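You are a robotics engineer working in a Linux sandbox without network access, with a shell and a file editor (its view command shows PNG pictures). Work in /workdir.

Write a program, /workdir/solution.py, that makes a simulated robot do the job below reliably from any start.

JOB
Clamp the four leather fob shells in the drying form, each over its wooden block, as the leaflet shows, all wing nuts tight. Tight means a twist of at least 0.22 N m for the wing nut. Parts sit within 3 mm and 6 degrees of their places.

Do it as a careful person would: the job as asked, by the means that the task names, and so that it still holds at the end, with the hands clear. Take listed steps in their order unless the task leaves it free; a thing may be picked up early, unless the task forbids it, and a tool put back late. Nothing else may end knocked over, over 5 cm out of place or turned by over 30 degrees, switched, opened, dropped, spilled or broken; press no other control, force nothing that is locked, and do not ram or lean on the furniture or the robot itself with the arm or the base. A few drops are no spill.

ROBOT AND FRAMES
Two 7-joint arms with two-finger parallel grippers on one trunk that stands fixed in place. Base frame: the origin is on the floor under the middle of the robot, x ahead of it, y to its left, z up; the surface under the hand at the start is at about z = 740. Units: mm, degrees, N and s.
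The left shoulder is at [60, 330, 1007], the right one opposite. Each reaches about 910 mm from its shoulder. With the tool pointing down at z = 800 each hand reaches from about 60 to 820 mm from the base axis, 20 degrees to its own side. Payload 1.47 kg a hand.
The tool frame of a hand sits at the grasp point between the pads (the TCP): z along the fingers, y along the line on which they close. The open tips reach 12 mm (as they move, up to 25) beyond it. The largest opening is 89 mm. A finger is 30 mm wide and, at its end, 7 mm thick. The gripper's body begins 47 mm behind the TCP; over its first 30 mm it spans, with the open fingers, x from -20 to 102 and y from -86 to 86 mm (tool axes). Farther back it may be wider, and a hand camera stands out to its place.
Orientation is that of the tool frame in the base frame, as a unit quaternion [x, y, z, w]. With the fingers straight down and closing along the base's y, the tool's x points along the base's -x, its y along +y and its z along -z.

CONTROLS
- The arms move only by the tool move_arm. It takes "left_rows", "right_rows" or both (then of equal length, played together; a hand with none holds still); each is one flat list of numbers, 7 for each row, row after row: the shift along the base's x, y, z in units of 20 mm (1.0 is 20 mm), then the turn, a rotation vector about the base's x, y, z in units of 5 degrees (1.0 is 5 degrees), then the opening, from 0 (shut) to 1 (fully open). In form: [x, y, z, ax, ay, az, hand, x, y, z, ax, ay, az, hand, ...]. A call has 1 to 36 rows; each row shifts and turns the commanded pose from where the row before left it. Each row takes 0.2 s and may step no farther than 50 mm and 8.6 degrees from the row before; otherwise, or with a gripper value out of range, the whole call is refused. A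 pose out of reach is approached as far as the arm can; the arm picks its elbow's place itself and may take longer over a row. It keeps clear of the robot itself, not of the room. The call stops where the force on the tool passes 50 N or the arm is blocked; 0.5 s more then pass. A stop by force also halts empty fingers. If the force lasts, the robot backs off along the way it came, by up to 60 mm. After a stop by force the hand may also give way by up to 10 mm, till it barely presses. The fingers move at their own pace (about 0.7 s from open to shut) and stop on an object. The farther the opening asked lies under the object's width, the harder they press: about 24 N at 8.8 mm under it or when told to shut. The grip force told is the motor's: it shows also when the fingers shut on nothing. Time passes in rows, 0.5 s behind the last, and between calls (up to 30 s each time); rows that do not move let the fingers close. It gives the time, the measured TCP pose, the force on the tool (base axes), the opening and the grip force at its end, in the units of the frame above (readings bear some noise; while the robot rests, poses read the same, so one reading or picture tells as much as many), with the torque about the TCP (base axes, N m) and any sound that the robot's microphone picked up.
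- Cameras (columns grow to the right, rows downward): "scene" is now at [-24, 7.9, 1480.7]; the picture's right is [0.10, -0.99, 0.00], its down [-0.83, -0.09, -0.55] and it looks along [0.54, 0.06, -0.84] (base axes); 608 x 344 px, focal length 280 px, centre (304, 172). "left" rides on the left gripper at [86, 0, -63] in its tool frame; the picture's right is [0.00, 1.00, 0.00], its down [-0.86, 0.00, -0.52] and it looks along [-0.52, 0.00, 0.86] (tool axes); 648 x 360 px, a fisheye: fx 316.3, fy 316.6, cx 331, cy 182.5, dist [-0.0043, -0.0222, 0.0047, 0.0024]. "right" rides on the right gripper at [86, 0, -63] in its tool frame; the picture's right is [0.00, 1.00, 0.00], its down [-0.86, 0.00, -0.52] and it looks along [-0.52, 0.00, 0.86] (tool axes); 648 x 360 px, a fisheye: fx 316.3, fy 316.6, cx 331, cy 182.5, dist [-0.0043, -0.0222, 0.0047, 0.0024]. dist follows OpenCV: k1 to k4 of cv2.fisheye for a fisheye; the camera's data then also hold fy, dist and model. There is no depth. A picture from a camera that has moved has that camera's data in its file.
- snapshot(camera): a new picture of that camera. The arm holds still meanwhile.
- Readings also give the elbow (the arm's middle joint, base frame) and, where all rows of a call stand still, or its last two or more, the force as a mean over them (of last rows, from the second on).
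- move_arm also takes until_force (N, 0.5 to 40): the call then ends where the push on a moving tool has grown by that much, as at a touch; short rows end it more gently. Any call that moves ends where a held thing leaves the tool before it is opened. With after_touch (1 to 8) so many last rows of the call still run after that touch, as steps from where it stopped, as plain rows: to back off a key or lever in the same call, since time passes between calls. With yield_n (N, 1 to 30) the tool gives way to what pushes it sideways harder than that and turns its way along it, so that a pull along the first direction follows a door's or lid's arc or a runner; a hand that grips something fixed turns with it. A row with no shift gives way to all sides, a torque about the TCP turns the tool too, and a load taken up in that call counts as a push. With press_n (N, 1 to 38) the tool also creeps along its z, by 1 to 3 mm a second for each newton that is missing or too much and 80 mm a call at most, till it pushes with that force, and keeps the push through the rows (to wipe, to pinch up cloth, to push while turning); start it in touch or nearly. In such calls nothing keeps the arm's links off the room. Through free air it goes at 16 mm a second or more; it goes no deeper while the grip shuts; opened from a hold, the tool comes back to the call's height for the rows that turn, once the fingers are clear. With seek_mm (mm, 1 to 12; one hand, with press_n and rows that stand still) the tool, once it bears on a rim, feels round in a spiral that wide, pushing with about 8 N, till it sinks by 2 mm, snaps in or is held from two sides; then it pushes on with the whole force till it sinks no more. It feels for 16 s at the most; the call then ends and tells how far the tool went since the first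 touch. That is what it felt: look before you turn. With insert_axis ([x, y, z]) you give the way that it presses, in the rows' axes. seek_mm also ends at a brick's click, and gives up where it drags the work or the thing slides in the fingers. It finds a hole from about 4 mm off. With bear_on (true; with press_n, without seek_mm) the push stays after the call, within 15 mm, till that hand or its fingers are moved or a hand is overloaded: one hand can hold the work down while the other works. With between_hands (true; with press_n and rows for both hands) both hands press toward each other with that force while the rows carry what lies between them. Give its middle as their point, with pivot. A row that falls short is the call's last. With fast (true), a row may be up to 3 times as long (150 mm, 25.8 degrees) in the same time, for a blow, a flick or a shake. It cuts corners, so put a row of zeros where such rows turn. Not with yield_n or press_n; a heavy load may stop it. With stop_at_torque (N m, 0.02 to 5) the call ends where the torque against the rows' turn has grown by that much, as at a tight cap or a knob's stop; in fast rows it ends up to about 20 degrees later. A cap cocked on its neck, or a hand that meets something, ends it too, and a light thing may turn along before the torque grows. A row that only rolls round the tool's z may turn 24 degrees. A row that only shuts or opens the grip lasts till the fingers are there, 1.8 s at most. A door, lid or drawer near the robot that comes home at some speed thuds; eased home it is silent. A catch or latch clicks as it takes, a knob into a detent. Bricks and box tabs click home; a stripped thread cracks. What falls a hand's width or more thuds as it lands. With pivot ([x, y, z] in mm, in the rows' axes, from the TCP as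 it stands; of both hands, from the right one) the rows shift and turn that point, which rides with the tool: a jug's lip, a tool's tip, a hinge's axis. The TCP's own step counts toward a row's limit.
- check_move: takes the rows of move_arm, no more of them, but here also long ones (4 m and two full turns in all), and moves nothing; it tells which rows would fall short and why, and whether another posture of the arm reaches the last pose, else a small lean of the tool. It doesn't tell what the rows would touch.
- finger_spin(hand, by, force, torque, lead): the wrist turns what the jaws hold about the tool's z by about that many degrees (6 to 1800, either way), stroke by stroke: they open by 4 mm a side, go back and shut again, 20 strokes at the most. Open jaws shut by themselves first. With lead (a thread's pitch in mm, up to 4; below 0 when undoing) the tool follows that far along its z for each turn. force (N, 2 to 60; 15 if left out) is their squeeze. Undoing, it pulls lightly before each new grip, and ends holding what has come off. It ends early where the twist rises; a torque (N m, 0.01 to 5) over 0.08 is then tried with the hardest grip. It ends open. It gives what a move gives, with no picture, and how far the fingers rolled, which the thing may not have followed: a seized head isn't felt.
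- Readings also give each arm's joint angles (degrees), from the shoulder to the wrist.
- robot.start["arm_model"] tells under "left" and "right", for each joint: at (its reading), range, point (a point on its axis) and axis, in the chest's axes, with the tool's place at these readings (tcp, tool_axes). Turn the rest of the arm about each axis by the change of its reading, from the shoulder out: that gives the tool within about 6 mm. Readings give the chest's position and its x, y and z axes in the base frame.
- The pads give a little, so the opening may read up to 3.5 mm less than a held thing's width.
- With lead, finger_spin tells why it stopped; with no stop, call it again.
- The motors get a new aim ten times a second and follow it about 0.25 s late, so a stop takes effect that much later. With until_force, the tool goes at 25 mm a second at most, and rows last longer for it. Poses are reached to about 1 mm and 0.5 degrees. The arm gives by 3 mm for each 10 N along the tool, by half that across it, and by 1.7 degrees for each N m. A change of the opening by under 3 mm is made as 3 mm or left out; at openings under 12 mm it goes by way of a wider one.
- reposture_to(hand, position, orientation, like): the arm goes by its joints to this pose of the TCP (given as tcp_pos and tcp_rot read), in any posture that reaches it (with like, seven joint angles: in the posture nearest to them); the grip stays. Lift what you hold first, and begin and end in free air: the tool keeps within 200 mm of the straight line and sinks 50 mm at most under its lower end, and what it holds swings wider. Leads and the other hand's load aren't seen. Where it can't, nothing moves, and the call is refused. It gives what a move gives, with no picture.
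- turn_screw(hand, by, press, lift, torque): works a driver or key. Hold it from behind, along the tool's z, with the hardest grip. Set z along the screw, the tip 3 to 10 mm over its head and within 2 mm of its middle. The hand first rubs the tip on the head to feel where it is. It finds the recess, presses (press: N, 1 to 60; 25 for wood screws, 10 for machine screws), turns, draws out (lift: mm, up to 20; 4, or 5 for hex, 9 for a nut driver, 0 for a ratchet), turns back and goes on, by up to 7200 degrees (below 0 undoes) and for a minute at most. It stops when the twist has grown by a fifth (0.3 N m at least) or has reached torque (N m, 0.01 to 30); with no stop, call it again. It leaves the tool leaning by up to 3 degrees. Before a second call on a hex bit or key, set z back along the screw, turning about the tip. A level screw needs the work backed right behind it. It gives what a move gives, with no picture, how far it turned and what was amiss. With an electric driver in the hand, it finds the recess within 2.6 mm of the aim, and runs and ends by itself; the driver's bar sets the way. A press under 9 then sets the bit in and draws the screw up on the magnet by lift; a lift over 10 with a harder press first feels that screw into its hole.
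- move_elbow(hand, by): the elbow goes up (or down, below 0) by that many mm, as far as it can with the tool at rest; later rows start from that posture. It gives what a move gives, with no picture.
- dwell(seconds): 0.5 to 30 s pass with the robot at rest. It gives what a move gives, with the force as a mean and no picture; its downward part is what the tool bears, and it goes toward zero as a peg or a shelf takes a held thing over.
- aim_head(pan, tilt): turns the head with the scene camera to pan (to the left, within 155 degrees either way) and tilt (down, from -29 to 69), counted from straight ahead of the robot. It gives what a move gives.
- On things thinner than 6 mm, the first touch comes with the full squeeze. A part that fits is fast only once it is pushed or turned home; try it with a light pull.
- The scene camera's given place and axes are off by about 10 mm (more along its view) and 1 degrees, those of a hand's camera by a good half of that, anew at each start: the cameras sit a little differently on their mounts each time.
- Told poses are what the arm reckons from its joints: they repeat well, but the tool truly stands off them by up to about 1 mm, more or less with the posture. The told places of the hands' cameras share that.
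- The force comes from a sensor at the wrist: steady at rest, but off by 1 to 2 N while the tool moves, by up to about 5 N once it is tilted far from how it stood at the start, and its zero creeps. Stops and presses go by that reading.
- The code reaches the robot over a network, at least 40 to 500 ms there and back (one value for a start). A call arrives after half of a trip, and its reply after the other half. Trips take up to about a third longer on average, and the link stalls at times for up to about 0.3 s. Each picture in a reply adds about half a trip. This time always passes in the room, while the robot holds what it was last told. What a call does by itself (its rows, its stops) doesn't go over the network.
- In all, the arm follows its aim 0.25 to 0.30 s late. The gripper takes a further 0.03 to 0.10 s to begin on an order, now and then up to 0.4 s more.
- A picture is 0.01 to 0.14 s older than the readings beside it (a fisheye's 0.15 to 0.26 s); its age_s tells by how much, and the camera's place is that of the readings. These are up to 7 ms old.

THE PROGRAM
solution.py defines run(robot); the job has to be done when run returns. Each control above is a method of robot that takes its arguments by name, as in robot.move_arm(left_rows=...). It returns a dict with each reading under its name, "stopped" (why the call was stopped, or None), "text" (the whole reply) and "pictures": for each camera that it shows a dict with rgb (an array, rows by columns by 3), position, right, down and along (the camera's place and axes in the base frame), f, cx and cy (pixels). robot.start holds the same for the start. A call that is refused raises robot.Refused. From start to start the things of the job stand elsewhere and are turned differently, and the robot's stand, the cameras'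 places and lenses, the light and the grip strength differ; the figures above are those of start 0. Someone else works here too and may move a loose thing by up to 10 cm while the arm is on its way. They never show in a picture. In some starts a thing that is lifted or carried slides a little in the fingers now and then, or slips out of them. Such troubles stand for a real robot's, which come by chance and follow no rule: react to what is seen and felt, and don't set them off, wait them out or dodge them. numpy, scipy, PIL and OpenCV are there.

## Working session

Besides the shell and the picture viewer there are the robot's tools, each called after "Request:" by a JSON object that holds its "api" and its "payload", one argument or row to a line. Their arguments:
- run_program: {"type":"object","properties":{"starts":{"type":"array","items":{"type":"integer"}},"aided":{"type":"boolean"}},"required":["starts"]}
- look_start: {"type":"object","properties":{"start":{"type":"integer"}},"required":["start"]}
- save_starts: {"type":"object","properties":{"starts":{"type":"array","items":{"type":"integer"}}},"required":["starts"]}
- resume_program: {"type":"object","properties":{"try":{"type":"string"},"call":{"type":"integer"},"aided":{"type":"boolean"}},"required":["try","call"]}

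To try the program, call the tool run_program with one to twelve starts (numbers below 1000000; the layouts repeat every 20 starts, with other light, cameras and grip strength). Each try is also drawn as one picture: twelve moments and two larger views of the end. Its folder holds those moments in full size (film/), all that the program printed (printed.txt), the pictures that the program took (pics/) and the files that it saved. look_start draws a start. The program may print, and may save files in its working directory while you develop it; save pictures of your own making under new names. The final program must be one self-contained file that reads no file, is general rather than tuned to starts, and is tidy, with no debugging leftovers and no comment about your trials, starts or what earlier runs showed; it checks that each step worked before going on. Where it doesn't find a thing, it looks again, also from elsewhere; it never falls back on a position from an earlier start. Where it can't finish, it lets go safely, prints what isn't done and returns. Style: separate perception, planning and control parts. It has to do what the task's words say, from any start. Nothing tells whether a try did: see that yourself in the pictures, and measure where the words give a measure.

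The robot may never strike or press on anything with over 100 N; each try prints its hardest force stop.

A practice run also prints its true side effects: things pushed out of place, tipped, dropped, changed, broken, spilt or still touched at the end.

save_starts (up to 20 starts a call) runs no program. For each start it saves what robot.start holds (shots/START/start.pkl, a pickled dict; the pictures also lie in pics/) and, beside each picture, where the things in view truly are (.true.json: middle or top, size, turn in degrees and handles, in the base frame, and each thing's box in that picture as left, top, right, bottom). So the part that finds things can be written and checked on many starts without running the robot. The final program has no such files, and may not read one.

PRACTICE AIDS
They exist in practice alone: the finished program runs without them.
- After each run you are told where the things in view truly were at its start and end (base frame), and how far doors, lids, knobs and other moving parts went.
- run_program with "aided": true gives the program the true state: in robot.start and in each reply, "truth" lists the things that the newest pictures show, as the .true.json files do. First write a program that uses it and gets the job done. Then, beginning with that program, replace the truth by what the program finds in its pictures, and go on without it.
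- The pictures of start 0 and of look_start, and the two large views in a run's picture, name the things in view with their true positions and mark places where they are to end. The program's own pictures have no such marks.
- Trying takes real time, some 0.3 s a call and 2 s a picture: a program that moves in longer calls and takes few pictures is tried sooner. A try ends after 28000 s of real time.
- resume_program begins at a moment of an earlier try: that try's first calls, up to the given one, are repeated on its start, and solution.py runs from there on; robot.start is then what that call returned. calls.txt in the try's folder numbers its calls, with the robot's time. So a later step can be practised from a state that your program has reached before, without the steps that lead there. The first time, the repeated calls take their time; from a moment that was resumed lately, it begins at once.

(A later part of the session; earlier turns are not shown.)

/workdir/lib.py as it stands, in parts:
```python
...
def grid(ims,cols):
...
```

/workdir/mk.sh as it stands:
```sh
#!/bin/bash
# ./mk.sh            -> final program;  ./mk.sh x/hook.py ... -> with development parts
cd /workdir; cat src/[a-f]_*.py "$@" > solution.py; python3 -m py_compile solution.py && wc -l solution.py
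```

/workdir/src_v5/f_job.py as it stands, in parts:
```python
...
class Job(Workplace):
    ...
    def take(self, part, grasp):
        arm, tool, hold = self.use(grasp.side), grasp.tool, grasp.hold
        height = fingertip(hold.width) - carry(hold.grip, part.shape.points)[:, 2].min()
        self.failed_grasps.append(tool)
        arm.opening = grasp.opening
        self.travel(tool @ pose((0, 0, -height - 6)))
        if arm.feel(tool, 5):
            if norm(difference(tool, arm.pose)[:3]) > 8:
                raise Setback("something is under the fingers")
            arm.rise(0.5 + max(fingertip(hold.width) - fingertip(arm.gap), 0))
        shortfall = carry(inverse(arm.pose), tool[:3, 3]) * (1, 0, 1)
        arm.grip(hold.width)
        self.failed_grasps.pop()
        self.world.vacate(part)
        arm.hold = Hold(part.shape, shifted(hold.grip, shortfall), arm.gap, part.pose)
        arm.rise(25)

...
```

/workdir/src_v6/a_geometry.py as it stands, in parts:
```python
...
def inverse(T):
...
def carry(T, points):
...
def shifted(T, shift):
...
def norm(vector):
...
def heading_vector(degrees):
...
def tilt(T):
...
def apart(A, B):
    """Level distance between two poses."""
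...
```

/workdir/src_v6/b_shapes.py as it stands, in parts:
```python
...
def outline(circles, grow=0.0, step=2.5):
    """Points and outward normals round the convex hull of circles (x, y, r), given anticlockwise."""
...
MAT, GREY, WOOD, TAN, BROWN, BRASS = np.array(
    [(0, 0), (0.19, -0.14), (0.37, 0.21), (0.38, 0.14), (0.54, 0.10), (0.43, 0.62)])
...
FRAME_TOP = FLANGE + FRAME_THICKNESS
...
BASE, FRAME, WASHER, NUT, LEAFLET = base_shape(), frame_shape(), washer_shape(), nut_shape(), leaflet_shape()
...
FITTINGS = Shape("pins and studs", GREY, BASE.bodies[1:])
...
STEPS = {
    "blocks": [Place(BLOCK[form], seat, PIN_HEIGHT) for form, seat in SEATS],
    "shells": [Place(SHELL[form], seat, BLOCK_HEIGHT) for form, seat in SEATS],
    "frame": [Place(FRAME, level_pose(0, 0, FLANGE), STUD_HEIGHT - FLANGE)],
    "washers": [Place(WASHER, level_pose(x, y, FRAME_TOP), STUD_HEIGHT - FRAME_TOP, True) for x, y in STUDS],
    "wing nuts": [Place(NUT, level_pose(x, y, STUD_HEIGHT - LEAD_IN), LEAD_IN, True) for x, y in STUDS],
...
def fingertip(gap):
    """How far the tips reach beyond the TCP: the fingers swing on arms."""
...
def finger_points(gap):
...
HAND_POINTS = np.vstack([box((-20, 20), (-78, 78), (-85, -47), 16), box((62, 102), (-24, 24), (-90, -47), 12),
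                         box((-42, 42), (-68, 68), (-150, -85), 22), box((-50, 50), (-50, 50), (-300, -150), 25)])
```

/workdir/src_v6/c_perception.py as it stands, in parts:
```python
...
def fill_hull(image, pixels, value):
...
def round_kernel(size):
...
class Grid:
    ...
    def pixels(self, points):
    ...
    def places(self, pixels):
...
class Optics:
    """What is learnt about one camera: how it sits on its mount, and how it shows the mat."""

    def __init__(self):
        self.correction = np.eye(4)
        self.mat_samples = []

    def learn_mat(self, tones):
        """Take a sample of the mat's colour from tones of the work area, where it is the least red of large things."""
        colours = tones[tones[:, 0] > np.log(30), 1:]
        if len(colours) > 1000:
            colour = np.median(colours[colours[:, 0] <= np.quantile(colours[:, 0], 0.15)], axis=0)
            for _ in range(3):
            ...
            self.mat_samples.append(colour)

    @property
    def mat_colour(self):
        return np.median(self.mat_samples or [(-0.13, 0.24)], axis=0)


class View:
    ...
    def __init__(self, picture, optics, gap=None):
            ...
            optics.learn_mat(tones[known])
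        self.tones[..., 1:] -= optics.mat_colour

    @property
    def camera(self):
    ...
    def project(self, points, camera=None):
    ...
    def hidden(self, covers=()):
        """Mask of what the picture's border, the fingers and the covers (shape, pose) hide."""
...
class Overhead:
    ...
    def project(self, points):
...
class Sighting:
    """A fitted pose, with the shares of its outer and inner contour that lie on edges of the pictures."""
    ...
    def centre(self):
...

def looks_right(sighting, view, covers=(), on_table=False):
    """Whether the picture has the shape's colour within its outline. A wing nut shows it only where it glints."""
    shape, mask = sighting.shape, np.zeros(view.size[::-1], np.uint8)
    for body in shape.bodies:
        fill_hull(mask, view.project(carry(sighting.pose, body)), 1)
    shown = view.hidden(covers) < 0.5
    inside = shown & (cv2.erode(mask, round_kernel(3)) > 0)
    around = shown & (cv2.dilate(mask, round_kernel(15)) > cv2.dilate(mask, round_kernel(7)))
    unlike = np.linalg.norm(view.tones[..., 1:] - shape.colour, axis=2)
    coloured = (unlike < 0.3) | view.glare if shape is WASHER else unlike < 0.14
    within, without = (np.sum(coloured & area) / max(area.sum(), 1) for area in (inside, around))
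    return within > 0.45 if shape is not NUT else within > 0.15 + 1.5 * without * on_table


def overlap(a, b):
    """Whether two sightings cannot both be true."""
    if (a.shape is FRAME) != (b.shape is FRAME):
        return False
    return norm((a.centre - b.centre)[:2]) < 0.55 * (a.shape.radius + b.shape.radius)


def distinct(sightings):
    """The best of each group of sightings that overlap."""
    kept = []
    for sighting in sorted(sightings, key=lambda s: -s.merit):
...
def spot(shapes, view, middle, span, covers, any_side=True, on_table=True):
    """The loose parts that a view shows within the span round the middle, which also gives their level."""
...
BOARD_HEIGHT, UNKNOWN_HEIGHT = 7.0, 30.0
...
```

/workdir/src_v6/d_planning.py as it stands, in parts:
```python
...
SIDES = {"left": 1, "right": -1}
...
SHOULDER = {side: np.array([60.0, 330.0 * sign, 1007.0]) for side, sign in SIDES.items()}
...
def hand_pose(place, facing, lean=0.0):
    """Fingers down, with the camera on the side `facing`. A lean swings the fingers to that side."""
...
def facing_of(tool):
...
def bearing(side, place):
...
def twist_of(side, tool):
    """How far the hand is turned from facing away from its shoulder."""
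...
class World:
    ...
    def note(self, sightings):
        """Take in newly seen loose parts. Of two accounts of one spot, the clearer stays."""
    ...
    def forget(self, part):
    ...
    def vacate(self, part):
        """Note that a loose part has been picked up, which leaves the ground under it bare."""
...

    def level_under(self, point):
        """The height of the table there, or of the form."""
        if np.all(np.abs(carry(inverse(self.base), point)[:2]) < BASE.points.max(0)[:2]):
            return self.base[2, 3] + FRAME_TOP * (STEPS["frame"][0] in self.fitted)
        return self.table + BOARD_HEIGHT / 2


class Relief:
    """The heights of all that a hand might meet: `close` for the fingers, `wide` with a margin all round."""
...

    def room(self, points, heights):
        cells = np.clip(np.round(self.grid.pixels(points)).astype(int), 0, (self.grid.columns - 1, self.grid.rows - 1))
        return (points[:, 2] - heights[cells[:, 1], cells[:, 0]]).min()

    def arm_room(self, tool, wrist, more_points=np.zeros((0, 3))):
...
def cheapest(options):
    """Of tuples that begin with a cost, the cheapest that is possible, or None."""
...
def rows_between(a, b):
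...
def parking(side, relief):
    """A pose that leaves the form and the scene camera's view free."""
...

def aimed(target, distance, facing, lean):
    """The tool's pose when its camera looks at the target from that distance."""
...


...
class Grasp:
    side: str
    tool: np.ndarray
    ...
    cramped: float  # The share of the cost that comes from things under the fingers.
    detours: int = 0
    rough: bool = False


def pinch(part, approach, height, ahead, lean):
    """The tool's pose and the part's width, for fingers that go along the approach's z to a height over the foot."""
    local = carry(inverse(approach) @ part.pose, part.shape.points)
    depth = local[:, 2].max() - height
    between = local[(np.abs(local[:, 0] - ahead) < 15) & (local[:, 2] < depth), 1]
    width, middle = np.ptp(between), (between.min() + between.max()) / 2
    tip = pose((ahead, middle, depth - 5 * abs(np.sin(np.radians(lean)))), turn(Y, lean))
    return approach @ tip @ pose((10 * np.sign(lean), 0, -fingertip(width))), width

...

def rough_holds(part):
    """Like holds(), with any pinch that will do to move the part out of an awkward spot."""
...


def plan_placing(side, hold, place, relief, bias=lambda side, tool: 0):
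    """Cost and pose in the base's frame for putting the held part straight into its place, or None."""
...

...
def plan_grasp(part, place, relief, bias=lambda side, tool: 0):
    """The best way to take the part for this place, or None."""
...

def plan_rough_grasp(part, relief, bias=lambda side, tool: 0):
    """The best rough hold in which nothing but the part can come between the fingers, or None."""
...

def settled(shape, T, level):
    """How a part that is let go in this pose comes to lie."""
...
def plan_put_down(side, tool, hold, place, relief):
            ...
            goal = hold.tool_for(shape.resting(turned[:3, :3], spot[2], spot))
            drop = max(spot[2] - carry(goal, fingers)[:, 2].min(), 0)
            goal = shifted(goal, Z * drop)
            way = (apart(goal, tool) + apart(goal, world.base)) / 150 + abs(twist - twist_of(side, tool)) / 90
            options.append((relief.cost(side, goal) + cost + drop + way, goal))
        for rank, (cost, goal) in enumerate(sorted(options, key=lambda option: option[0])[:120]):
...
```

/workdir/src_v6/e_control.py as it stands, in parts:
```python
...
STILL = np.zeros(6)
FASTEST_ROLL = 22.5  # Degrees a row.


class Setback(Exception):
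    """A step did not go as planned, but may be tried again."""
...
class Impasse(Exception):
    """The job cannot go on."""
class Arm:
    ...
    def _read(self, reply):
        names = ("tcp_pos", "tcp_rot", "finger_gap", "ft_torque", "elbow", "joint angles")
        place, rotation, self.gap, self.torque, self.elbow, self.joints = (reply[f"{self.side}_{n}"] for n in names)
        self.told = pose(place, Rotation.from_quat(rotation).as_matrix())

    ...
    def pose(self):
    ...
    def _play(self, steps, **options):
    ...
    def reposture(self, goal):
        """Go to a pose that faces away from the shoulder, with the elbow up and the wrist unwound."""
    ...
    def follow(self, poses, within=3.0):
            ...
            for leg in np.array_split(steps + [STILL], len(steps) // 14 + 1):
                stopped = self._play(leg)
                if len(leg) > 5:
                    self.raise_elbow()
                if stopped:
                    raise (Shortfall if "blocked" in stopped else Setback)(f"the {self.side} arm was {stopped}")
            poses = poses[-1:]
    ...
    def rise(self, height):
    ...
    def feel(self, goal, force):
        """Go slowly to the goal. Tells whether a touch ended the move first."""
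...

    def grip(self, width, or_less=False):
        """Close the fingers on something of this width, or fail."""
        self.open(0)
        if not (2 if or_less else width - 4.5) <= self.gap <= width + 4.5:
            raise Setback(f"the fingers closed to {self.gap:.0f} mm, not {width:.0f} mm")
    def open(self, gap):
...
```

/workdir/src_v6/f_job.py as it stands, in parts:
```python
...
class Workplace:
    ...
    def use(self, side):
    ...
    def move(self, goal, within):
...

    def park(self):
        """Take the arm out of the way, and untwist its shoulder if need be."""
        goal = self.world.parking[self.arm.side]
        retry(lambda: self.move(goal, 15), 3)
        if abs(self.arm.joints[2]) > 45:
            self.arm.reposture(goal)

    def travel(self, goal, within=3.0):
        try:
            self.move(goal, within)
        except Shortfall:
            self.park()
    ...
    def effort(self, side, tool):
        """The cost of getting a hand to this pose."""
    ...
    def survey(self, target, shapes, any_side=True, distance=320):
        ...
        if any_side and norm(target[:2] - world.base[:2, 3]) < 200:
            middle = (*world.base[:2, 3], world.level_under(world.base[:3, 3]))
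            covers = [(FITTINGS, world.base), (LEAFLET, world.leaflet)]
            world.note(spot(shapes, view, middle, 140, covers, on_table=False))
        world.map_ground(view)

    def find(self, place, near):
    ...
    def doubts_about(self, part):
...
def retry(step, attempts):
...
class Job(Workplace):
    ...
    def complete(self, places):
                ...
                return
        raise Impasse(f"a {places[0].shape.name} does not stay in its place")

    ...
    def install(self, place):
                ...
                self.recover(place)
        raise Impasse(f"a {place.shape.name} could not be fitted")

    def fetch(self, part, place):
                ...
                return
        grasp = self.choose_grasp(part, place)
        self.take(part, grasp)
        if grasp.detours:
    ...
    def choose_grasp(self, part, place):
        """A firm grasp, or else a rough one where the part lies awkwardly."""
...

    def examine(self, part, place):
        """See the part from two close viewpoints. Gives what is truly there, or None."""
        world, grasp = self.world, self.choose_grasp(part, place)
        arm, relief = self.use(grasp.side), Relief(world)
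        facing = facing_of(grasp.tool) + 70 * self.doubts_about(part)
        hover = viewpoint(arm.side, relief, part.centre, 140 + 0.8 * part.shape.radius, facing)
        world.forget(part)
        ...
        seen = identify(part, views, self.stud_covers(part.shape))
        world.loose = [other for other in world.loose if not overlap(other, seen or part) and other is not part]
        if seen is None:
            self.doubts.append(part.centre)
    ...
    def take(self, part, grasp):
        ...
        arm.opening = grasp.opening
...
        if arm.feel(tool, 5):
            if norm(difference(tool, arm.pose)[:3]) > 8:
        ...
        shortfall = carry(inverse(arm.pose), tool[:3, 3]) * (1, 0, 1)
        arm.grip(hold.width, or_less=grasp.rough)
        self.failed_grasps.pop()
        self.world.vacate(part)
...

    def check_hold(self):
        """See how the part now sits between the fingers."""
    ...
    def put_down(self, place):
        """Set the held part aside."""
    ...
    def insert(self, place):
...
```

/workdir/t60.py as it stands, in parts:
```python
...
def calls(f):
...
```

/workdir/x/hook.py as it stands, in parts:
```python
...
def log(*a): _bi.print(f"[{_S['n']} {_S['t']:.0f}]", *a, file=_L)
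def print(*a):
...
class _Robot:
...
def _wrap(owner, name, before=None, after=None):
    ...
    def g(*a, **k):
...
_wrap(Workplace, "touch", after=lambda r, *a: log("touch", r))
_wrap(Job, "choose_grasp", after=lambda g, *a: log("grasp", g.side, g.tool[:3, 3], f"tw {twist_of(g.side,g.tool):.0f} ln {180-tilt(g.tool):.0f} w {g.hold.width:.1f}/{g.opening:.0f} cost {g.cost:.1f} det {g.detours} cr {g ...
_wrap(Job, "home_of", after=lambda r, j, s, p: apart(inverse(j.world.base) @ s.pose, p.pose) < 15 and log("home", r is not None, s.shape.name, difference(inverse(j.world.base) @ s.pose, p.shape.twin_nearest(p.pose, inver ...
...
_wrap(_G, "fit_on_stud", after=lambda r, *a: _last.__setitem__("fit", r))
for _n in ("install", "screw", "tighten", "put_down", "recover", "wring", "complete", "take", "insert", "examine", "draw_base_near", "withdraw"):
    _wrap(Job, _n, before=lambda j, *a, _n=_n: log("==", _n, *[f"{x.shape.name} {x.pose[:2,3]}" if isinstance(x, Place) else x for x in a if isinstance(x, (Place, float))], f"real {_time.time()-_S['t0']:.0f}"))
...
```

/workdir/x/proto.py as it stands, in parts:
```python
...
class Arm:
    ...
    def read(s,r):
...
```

```bash
cd /workdir; python3 - <<'EOF'
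def sub(path, old, new):
    s = open(path).read(); assert s.count(old) == 1, (path, s.count(old), old[:60]); open(path, "w").write(s.replace(old, new))
def between(path, a, b, new):
    s = open(path).read(); i, j = s.index(a), s.index(b); assert i < j; open(path, "w").write(s[:i] + new + s[j:])
C,P,E,J="src/c_perception.py","src/d_planning.py","src/e_control.py","src/f_job.py"

# ---- perception
sub(C, """        self.tones[..., 1:] -= optics.mat_colour
""", """        self.tones[..., 1:] -= optics.mat_colour
        self.tones[..., 2] = np.minimum(self.tones[..., 2], BRASS[1])  # Cameras differ widely in how deep yellow shows.
""")
between(C, "def looks_right(", "def overlap(", '''def looks_right(sighting, view, covers=(), on_table=False):
    """Whether the picture has the shape's colour within its outline.

    A wing nut shows it only where it glints. A washer may glare, and is no patch of a larger yellow thing.
    """
    shape, mask = sighting.shape, np.zeros(view.size[::-1], np.uint8)
    for body in shape.bodies:
        fill_hull(mask, view.project(carry(sighting.pose, body)), 1)
    shown = view.hidden(covers) < 0.5
    inside = cv2.erode(mask, round_kernel(3)) > 0
    around = cv2.dilate(mask, round_kernel(31 if shape is WASHER else 15)) > cv2.dilate(mask, round_kernel(7))
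    unlike = np.linalg.norm(view.tones[..., 1:] - shape.colour, axis=2)

    def share(pixels, area):
        return np.sum(pixels & area & shown) / max(np.sum(area & shown), 1)

    if shape is WASHER:
        return share((unlike < 0.3) | view.glare, inside) > 0.45 and share(unlike < 0.2, around) < 0.2
    if shape is NUT:
        return share(unlike < 0.14, inside) > 0.15 + 1.5 * on_table * share(unlike < 0.14, around)
    return share(unlike < 0.14, inside) > 0.45


''')

# ---- planning
sub(P, "    detours: int = 0\n    rough: bool = False\n", '''    detours: int = 0


@dataclass
class Drag:
    """A slide of a part under the tips of the shut fingers."""

    side: str
    tool: np.ndarray
    shift: np.ndarray
    cramped: float  # As that of the grasp which it makes possible.
''')
between(P, "def rough_holds(", "def plan_placing(", "")
between(P, "def plan_rough_grasp(", "def settled(", '''def plan_drag(part, place, relief, bias):
    """How to slide an awkwardly lying part to where it is more easily taken, or None."""
    points = carry(part.pose, part.shape.points)
    top = np.r_[part.centre[:2], points[:, 2].max()]
    core = (points[::5] + part.centre) / 2
    level = min(relief.heights_under(top, relief.close), points[:, 2].min() + 4)
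    ends = []
    for heading, distance in itertools.product(range(0, 360, 15), (20, 32, 45)):
        shift = distance * heading_vector(heading)
        track = relief.heights_under(core + np.linspace(0, shift, 10)[:, None], relief.close) - level
        grasp = track.min() > -BOARD_HEIGHT - 1 and plan_grasp(part.moved(shift), place, relief)
        if grasp:
            ends.append((grasp.cost + distance / 5 + 60 * np.maximum(track, 0).mean(), shift, grasp.cramped))
    for _, shift, cramped in sorted(ends, key=lambda end: end[0])[:6]:
        options = []
        for side, facing, lean in itertools.product(SIDES, range(0, 360, 15), (0, 25, -20)):
            tool = hand_pose(top, facing, lean) @ pose((13 * np.sign(lean), 0, -fingertip(0)))
            way = [shifted(tool, share * shift) for share in (0, 0.5, 1)]
            lost = max(2 - relief.room(carry(T, finger_points(0)), relief.close) for T in way)
            cost = max(relief.cost(side, T) for T in way) + bias(side, tool) if lost < 8 else np.inf
            options.append((cost + 3 * max(lost, 0) + abs(lean) / 3, Drag(side, tool, shift, cramped)))
        if cheapest(options):
            return cheapest(options)[1]
    return None


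def run_up(tool, gap, least, relief):
    """The pose, at least so far back along the fingers, from which they have to feel their way in."""
    starts = [tool @ pose((0, 0, -back)) for back in np.arange(least, least + 45, 3)]
    return next((T for T in starts if relief.room(carry(T, finger_points(gap)), relief.close) > 2), starts[-1])


''')
sub(P, '''    def room(self, points, heights):
        cells = np.clip(np.round(self.grid.pixels(points)).astype(int), 0, (self.grid.columns - 1, self.grid.rows - 1))
        return (points[:, 2] - heights[cells[:, 1], cells[:, 0]]).min()
''', '''    def heights_under(self, points, heights):
        cells = np.clip(np.round(self.grid.pixels(points)).astype(int), 0, (self.grid.columns - 1, self.grid.rows - 1))
        return heights[cells[..., 1], cells[..., 0]]

    def room(self, points, heights):
        return (points[:, 2] - self.heights_under(points, heights)).min()
''')
sub(P, '''def aimed(target''', '''def clear_of_table(side, tool, world):
    """A pose over all things, from which the arm can swing to its parking place."""
    heading = min(bearing(side, tool[:3, 3]), bearing(side, world.parking[side][:3, 3]), key=lambda h: SIDES[side] * h)
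    place = SHOULDER[side] + np.clip(norm((tool[:3, 3] - SHOULDER[side])[:2]), 380, 520) * heading_vector(heading)
    return hand_pose((*place[:2], world.table + 190), heading + twist_of(side, tool))


def aimed(target''')
sub(P, '''            drop = max(spot[2] - carry(goal, fingers)[:, 2].min(), 0)
''', '''            drop = max(spot[2] - carry(goal, fingers)[:, 2].min(), 0)
            if shape is not NUT:  # That one would tumble.
                drop = max(spot[2] + 8 - carry(goal, HAND_POINTS)[:, 2].min(), drop)
''')
sub(P, '''    def level_under(self, point):
        """The height of the table there, or of the form."""
        if np.all(np.abs(carry(inverse(self.base), point)[:2]) < BASE.points.max(0)[:2]):
            return self.base[2, 3] + FRAME_TOP * (STEPS["frame"][0] in self.fitted)
        return self.table + BOARD_HEIGHT / 2
''', '''    def over_form(self, point):
        return np.all(np.abs(carry(inverse(self.base), point)[:2]) < BASE.points.max(0)[:2])

    @property
    def form_top(self):
        """The middle of the base's top face, or of the frame's once that is on."""
        return self.base[:3, 3] + Z * FRAME_TOP * (STEPS["frame"][0] in self.fitted)
''')
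sub(C, '''    @property
    def merit(self):''', '''    def moved(self, shift):
        return Sighting(self.shape, shifted(self.pose, shift), self.quality, self.detail, self.visible, self.sight)

    @property
    def merit(self):''')

# ---- control
sub(E, '''        names = ("tcp_pos", "tcp_rot", "finger_gap", "ft_torque", "elbow", "joint angles")
        place, rotation, self.gap, self.torque, self.elbow, self.joints = (reply[f"{self.side}_{n}"] for n in names)
''', '''        names = ("tcp_pos", "tcp_rot", "finger_gap", "ft_force", "ft_torque", "elbow")
        place, rotation, self.gap, self.force, self.torque, self.elbow = (reply[f"{self.side}_{n}"] for n in names)
''')
sub(E, '''                stopped = self._play(leg)
                if len(leg) > 5:
''', '''                stopped = self._play(leg)
                if norm(self.force) > CONTACT_FORCE:
                    raise Setback(f"the {self.side} hand met something on its way")
                if len(leg) > 5:
''')
sub(E, "FASTEST_ROLL = 22.5  # Degrees a row.\n", "FASTEST_ROLL = 22.5  # Degrees a row.\nCONTACT_FORCE = 10.0  # More than the load and the sensor's error can account for.\n")
sub(E, '''    def grip(self, width, or_less=False):
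        """Close the fingers on something of this width, or fail."""
        self.open(0)
        if not (2 if or_less else width - 4.5) <= self.gap <= width + 4.5:''', '''    def wipe(self, shift, force):
        """Go sideways while bearing down."""
        count = int(norm(shift) / 3 + 1)
        self._play([STILL] * 3 + [np.r_[shift / count, 0, 0, 0]] * count, press_n=force, insert_axis=[0, 0, -1])

    def grip(self, width):
        """Close the fingers on something of this width, or fail."""
        self.open(0)
        if abs(self.gap - width) > 4.5:''')

# ---- job
between(J, "    def park(self):", "    def travel(self", '''    def park(self):
        """Take the arm out of the way. It swings by its joints, which keeps its elbow off a wall beside the table."""
        arm, goal = self.arm, self.world.parking[self.arm.side]
        if rows_between(arm.pose, goal) > 1:
            retry(lambda: self.move(clear_of_table(arm.side, arm.pose, self.world), 15), 3)
            try:
                arm.reposture(goal)
            except Setback:
                self.move(goal, 15)

''')
sub(J, '''            middle = (*world.base[:2, 3], world.level_under(world.base[:3, 3]))
            covers = [(FITTINGS, world.base), (LEAFLET, world.leaflet)]
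            world.note(spot(shapes, view, middle, 140, covers, on_table=False))
''', '''            covers = [(FITTINGS, world.base), (LEAFLET, world.leaflet)]
            found = spot(shapes, view, world.form_top, 140, covers, on_table=False)
            world.note([part for part in found if world.over_form(part.centre)])
''')
between(J, "        grasp = self.choose_grasp(part, place)\n        self.take(", "    def examine(self", '''        way = self.choose_way(part, place)
        if isinstance(way, Drag):
            self.drag(part, way)
            return
        self.take(part, way)
        if way.detours:
            self.put_down(place)
        else:
            self.insert(place)

    def choose_way(self, part, place):
        """A grasp for the part, or a drag first where it lies awkwardly."""
        relief = Relief(self.world, without=part)
        failed = [T for T in self.failed_grasps if norm(T[:2, 3] - part.centre[:2]) < 25]

        def bias(side, tool):
            return self.effort(side, tool) + 25 * sum(rows_between(tool, T) <= 1 for T in failed)

        way = plan_grasp(part, place, relief, bias)
        cramped = np.inf if way is None or len(failed) >= 3 else way.cramped + 10 * len(failed)
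        if cramped > 25:
            drag = plan_drag(part, place, relief, self.effort)
            way = drag if drag and drag.cramped < cramped - 12 else way
        if way is None:
            self.world.forget(part)
            raise Setback(f"the {part.shape.name} is out of reach")
        return way

''')
sub(J, '''        world, grasp = self.world, self.choose_grasp(part, place)
        arm, relief = self.use(grasp.side), Relief(world)
        facing = facing_of(grasp.tool) + 70 * self.doubts_about(part)
''', '''        world, way = self.world, self.choose_way(part, place)
        arm, relief = self.use(way.side), Relief(world)
        facing = facing_of(way.tool) + 70 * self.doubts_about(part)
''')
sub(J, '''        world.loose = [other for other in world.loose if not overlap(other, seen or part) and other is not part]
''', '''        for other in world.loose:
            faint_neighbour = other.merit < 0.6 and apart(other.pose, part.pose) < 45
            if other is part or overlap(other, seen or part) or faint_neighbour:
                world.forget(other)
''')
sub(J, "        self.travel(tool @ pose((0, 0, -hold.depth - 6)))\n", "        self.travel(run_up(tool, grasp.opening, hold.depth + 6, Relief(self.world, without=part)))\n")
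sub(J, "        arm.grip(hold.width, or_less=grasp.rough)\n", "        arm.grip(hold.width)\n")
sub(J, '''    def check_hold(self):''', '''    def drag(self, part, drag):
        arm, world = self.use(drag.side), self.world
        arm.opening = 0
        self.travel(run_up(drag.tool, 0, 8, Relief(world, without=part)))
        self.failed_grasps = [T for T in self.failed_grasps if apart(T, drag.tool) > 40]
        if arm.feel(shifted(drag.tool, -8 * Z), 2) and arm.pose[2, 3] < drag.tool[2, 3] + 6:
            arm.wipe(drag.shift, 4)
            world.vacate(part)
            world.note([part.moved(drag.shift)])
        arm.rise(30)

    def check_hold(self):''')
sub(J, 'raise Impasse(f"a {places[0].shape.name} does not stay in its place")', 'raise Impasse(f"one {places[0].shape.name} does not stay in its place")')
sub(J, 'raise Impasse(f"a {place.shape.name} could not be fitted")', 'raise Impasse(f"one {place.shape.name} could not be fitted")')
H="x/hook.py"
between(H, '_wrap(Job, "choose_grasp"', '_wrap(Job, "home_of"', '''_wrap(Job, "choose_way", after=lambda g, *a: log("grasp", g.side, g.tool[:3, 3], f"tw {twist_of(g.side,g.tool):.0f} ln {180-tilt(g.tool):.0f} cr {g.cramped:.1f}", f"DRAG {g.shift}" if isinstance(g, Drag) else f"w {g.hold.width:.1f}/{g.opening:.0f} cost {g.cost:.1f} det {g.detours}"))
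''')
sub(H, '"take", "insert"', '"take", "drag", "insert"')
EOF
awk 'length > 120 {print FILENAME": "FNR": "length}' src/*.py; ./mk.sh x/hook.py; grep -n "level_under\|\.joints\|pinch(" src/*.py
python3 - <<'EOF'
import sys; sys.path.insert(0,'/workdir')
from t60 import *
# forces at the end of plain moves during screwing and wringing, and with the frame in hand
for ctx in ('screw','wring','insert frame','take'):
    v=[]
    for f in glob.glob('/workdir/runs/021_*/log.txt')+glob.glob('/workdir/runs/017_*/log.txt'):
        if '149' in f: continue
        C=list(calls(f))
        v+=[(round(float(np.linalg.norm(c['F'])),1),f[14:-8],c['n'],c['rows'],c['gap']) for c in C if c['ctx'].startswith(ctx) and c['name']=='move_arm' and not c['opt'] and c['rows']>=2 and (ctx!='wring' or c['gap']>12)]
    print(ctx,len(v),sorted(v)[::-1][:5])
EOF
```

```text
2328 solution.py
src/d_planning.py:321:def pinch(part, approach, height, ahead, lean):
src/d_planning.py:353:            yield cost + more, *pinch(part, approach, height, offset * length / 2, lean)
screw 1571 [(2.3, '017_start144', 715, 2, 51.7), (2.2, '021_start1053', 688, 8, 51.7), (2.1, '017_start147', 697, 13, 51.5), (2.1, '017_start147', 560, 9, 51.5), (2.1, '017_start147', 401, 2, 51.5)]
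wring 742 [(2.0, '017_start147', 783, 11, 52.1), (1.9, '017_start147', 795, 10, 16.1), (1.9, '017_start147', 794, 5, 16.1), (1.8, '021_start205', 996, 5, 15.9), (1.8, '021_start205', 975, 10, 15.9)]
insert frame 100 [(2.9, '021_start1034', 230, 6, 21.8), (2.9, '017_start154', 235, 6, 21.6), (2.9, '017_start146', 214, 6, 21.6), (2.8, '017_start146', 212, 6, 21.6), (2.6, '021_start1052', 214, 6, 21.6)]
take 965 [(3.2, '021_start1005', 390, 3, 21.6), (2.9, '017_start146', 211, 3, 21.6), (2.8, '021_start1034', 227, 3, 21.8), (2.8, '021_start1005', 303, 3, 21.6), (2.7, '017_start154', 234, 3, 21.6)]
```

```bash
cd /workdir; ls; wc -l src/*.py; cat mk.sh; cat x/hook.py; cat x/drops.py
```

```text
__pycache__
build.py
core_dev.py
dev.py
e1.py
e2.py
e3.py
explore_lib.py
kin_test.py
lib.py
mk.sh
mont.py
par0.pkl
pics
runs
shots
solution.py
src
src_old
src_v1
src_v2
src_v3
src_v4
src_v5
src_v6
start0
t1.py
t10.py
t11.py
t12.py
t13.py
t14.py
t15.py
t16.py
t17.py
t18.py
t19.py
t2.py
t20.py
t21.py
t22.py
t23.py
t24.py
t25.py
t3.py
t30.py
t31.py
t32.py
t33.py
t34.py
t35.py
t4.py
t40.py
t5.py
t50.py
t51.py
t52.py
t53.py
t54.py
t55.py
t56.py
t57.py
t58.py
t59.py
t6.py
t60.py
t61.py
t62.pk
t62.py
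t63.py
t7.py
t8.py
t9.py
v
x
   106 src/a_geometry.py
   268 src/b_shapes.py
   542 src/c_perception.py
   508 src/d_planning.py
   143 src/e_control.py
   678 src/f_job.py
  2245 total
#!/bin/bash
# ./mk.sh            -> final program;  ./mk.sh x/hook.py ... -> with development parts
cd /workdir; cat src/[a-f]_*.py "$@" > solution.py; python3 -m py_compile solution.py && wc -l solution.py


# ---- development logger ----
import time as _time, traceback as _tb, pickle as _pk, builtins as _bi
np.set_printoptions(precision=1, suppress=True, linewidth=250)
_S = dict(t=0.0, n=0, truth=None, t0=_time.time(), job=None)
_L = open("log.txt", "w", buffering=1)
def log(*a): _bi.print(f"[{_S['n']} {_S['t']:.0f}]", *a, file=_L)
def print(*a):
    log("PRINT", *a); _bi.print(f"[{_S['n']}]", *a)
def _p(T): return f"{T[:3,3]} yaw {azimuth(T[:3,0]):.1f} tilt {tilt(T):.1f}"
def _s(s): return "None" if s is None else f"{s.shape.name} c{s.centre} yaw {azimuth(s.pose[:3,0]):.1f} tilt {tilt(s.pose):.1f} q{s.quality:.2f} d{s.detail:.2f} v{s.visible:.2f}"
def _true(c):
    if not _S["truth"]: return ""
    t = min(_S["truth"], key=lambda t: norm(np.array(t["centre"]) - c)); return f" TRUE {t['name']} {t['centre']} yaw {t.get('yaw')} tilt {t.get('tilt')}"
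def _sw(side, T, elbow):
    w = T[:3, 3] - HAND_LENGTH * T[:3, 2] - SHOULDER[side]
    return SIDES[side] * (np.array(elbow) - SHOULDER[side]) @ unit(np.cross(Z, w))
class _Robot:
    def __init__(s, r): s._r = r; s.start = r.start; s.Refused = r.Refused
    def __getattr__(s, name):
        f = getattr(s._r, name)
        def call(**a):
            if _time.time() - _S["t0"] > _S.get("limit", 12500): raise TimeoutError("development time limit")
            r = f(**a); _S["n"] += 1; _S["t"] = r.get("time_s", _S["t"])
            if name == "snapshot": _S["truth"] = r.get("truth"); log("   . snapshot", a["camera"]); return r
            side = "left" if "left_rows" in a or a.get("hand") == "left" else "right"; k = side + "_"
            T = pose(r[k + "tcp_pos"], Rotation.from_quat(r[k + "tcp_rot"]).as_matrix())
            o = {x: y for x, y in a.items() if not x.endswith("rows") and x not in ("insert_axis", "position", "orientation", "like")}
            log("   .", name[:9], side[0], len(a.get(k + "rows", [])) // 7, o or "", T[:3, 3], f"tw {twist_of(side,T):.1f} ln {180-tilt(T):.1f} gap {r[k+'finger_gap']} F", r[k + "ft_force"], "T", r[k + "ft_torque"], "q", np.round(r[k + "joint angles"]).astype(int), "el", np.round(r[k + "elbow"]).astype(int), "sw %.0f" % _sw(side, T, r[k + "elbow"]), (r["stopped"] or "")[:110], *[f"{x}={y}" for x, y in r.items() if "sound" in x or "went" in x or "micro" in x])
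            return r
        return call
def _wrap(owner, name, before=None, after=None):
    f = getattr(owner, name) if not isinstance(owner, dict) else owner[name]
    def g(*a, **k):
        if before: before(*a, **k)
        try: r = f(*a, **k)
        except Setback as e:
            if not getattr(e, "seen", 0): e.seen = 1; log("SETBACK in", name, e)
            raise
        if after: after(r, *a, **k)
        return r
    if isinstance(owner, dict): owner[name] = g
    else: setattr(owner, name, g)
_G = globals(); _last = {}
_wrap(_G, "fit_thoroughly", after=lambda r, *a, **k: _last.__setitem__("fit", r))
_wrap(_G, "fit", after=lambda r, *a, **k: _last.__setitem__("fit", r))
_wrap(_G, "identify", after=lambda r, p, v, *c: log("identify", _s(p), "->", _s(r), _true((r or p).centre)))
_wrap(_G, "fit_held", after=lambda r, s, g, v: log("held", difference(r.pose, g), f"q{r.quality:.2f} d{r.detail:.2f} v{r.visible:.2f}", s.centre(v.tool @ r.pose), _true(s.centre(v.tool @ r.pose))))
_wrap(_G, "find_stud", after=lambda r, *a: log("stud", r, f"q{_last['fit'].quality:.2f} v{_last['fit'].visible:.2f}"))
_wrap(_G, "calibrate", after=lambda r, v, *a: log("calibrate", _s(r), difference(v[0].optics.correction, np.eye(4)).round(2).tolist(), _true(r.centre)))
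_wrap(_G, "spot", after=lambda r, *a, **k: log("spot", "; ".join(f"{s.shape.name} {s.centre.round()} t{tilt(s.pose):.0f} m{s.merit:.2f}" for s in r)))
_wrap(_G, "plan_pull", after=lambda r, *a: log("pull", r))
_wrap(Workplace, "track_form", before=lambda j, *a, **k: _last.__setitem__("b", j.world.base), after=lambda r, j, *a, **k: log("form", r, difference(j.world.base, _last["b"])[[0, 1, 2, 5]], _p(j.world.base), f"q{_last['fit'].quality:.2f} v{_last['fit'].visible:.2f}"))
_wrap(Workplace, "touch", after=lambda r, *a: log("touch", r))
_wrap(Job, "choose_way", after=lambda g, *a: log("grasp", g.side, g.tool[:3, 3], f"tw {twist_of(g.side,g.tool):.0f} ln {180-tilt(g.tool):.0f} cr {g.cramped:.1f}", f"DRAG {g.shift}" if isinstance(g, Drag) else f"w {g.hold.width:.1f}/{g.opening:.0f} cost {g.cost:.1f} det {g.detours}"))
_wrap(Job, "home_of", after=lambda r, j, s, p: apart(inverse(j.world.base) @ s.pose, p.pose) < 15 and log("home", r is not None, s.shape.name, difference(inverse(j.world.base) @ s.pose, p.shape.twin_nearest(p.pose, inverse(j.world.base) @ s.pose)), f"m{s.merit:.2f}", _true(s.centre)))
_wrap(Job, "has_washer", after=lambda r, *a: log("has_washer", r, _s(_last['fit'])))
_wrap(Job, "lower", after=lambda r, j, p, h: log("lower", r, difference(j.arm.pose @ j.arm.hold.grip, h)))
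_wrap(Job, "sight_nut", after=lambda r, j, p: log("nut", _p(j.world.fitted[p]), f"q{_last['fit'].quality:.2f}", carry(inverse(j.arm.pose), (j.world.base @ j.world.fitted[p])[:3, 3]), _true(NUT.centre(j.world.base @ j.world.fitted[p]))))
_wrap(Job, "wring", after=lambda r, j, p: log("wrung %.0f" % r, _p(j.world.fitted[p])))
_wrap(Arm, "strain", after=lambda r, a, d: log("strain %.1f -> %.2f gap %.1f" % (d, r, a.gap)))
_wrap(_G, "fit_on_stud", after=lambda r, *a: _last.__setitem__("fit", r))
for _n in ("install", "screw", "tighten", "put_down", "recover", "wring", "complete", "take", "drag", "insert", "examine", "draw_base_near", "withdraw"):
    _wrap(Job, _n, before=lambda j, *a, _n=_n: log("==", _n, *[f"{x.shape.name} {x.pose[:2,3]}" if isinstance(x, Place) else x for x in a if isinstance(x, (Place, float))], f"real {_time.time()-_S['t0']:.0f}"))
_wrap(Workplace, "survey", before=lambda j, t, *a, **k: log("== survey", t))
_wrap(Arm, 'follow', after=lambda r, a, poses, within=3: (lambda d: (norm(d[:3]) > 1 or norm(d[3:]) > .7) and log('miss', d))(difference(poses[-1], a.pose)))
_look = Arm.look
def _look2(s):
    before = s.pose; v = _look(s); d = difference(v.tool, before)
    if norm(d[:3]) > .9 or norm(d[3:]) > .2: log("bias", d.round(2).tolist())
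    _pk.dump(dict(gap=s.gap, correction=s.optics.correction, hold=s.hold and (s.hold.shape.name, s.hold.grip), base=_S["job"].world.base), open(f"look{_S['n']}.pk", "wb"))
    return v
Arm.look = _look2
_init = Job.__init__
def _init2(s, r): _init(s, r); _S["job"] = s
Job.__init__ = _init2
_run = run
def run(robot):
    try: _run(_Robot(robot))
    except Exception:
        log(_tb.format_exc()); _bi.print(_tb.format_exc()[-900:])
    log("END real", _time.time() - _S["t0"])


# ---- fault injection (practice only): let parts go in mid-carry, and put the belief about the base off ----
def _inject(seed):
    rng = np.random.default_rng(seed); dropped = {}; follow = Arm.follow; insert = Job.insert; state = dict(place=None, n=0, k=int(rng.integers(3, 15)))
    def follow2(s, poses, within=3.0):
        place = state["place"]
        if s.hold and place is not None and place not in dropped and len(poses) > 2:
            dropped[place] = rng.random() < 0.6
            if dropped[place]:
                k = int(rng.integers(1, len(poses) + 1)); follow(s, poses[:k], 10)
                log("INJECT drop", s.hold.shape.name, (s.pose @ s.hold.grip)[:3, 3])
                s.opening = s.gap + 10; s._play([STILL])
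                hold, s.hold = s.hold, None; s.rise(20); s.hold = hold
                s.opening = 0; s._play([STILL]); log("INJECT still held")
        return follow(s, poses, within)
    def insert2(j, place):
        state["place"] = place; state["n"] += 1
        if state["n"] == state["k"]:
            d = np.r_[rng.uniform(-60, 60, 2), 0, 0, 0, rng.uniform(-12, 12)]; log("INJECT base", d); j.world.base = nudged(j.world.base, d)
        try: return insert(j, place)
        finally: state["place"] = None
    Arm.follow = follow2; Job.insert = insert2
    Job.screw = lambda *a: None; Job.tighten = lambda *a: None
_run2 = run
def run(robot):
    x = robot.start["left_tcp_pos"]; log("start", x)
    for seed, p in _TESTED.items():
        if norm(np.subtract(x, p)) < 1.5: log("INJECT on"); _inject(seed)
    _run2(robot)
_TESTED = {149: (482.3, 268.3, 990.8), 142: (388.8, 251.6, 1089.6), 1005: (445.1, 126.5, 1041.0), 1014: (295.5, 654.1, 1033.3)}
```

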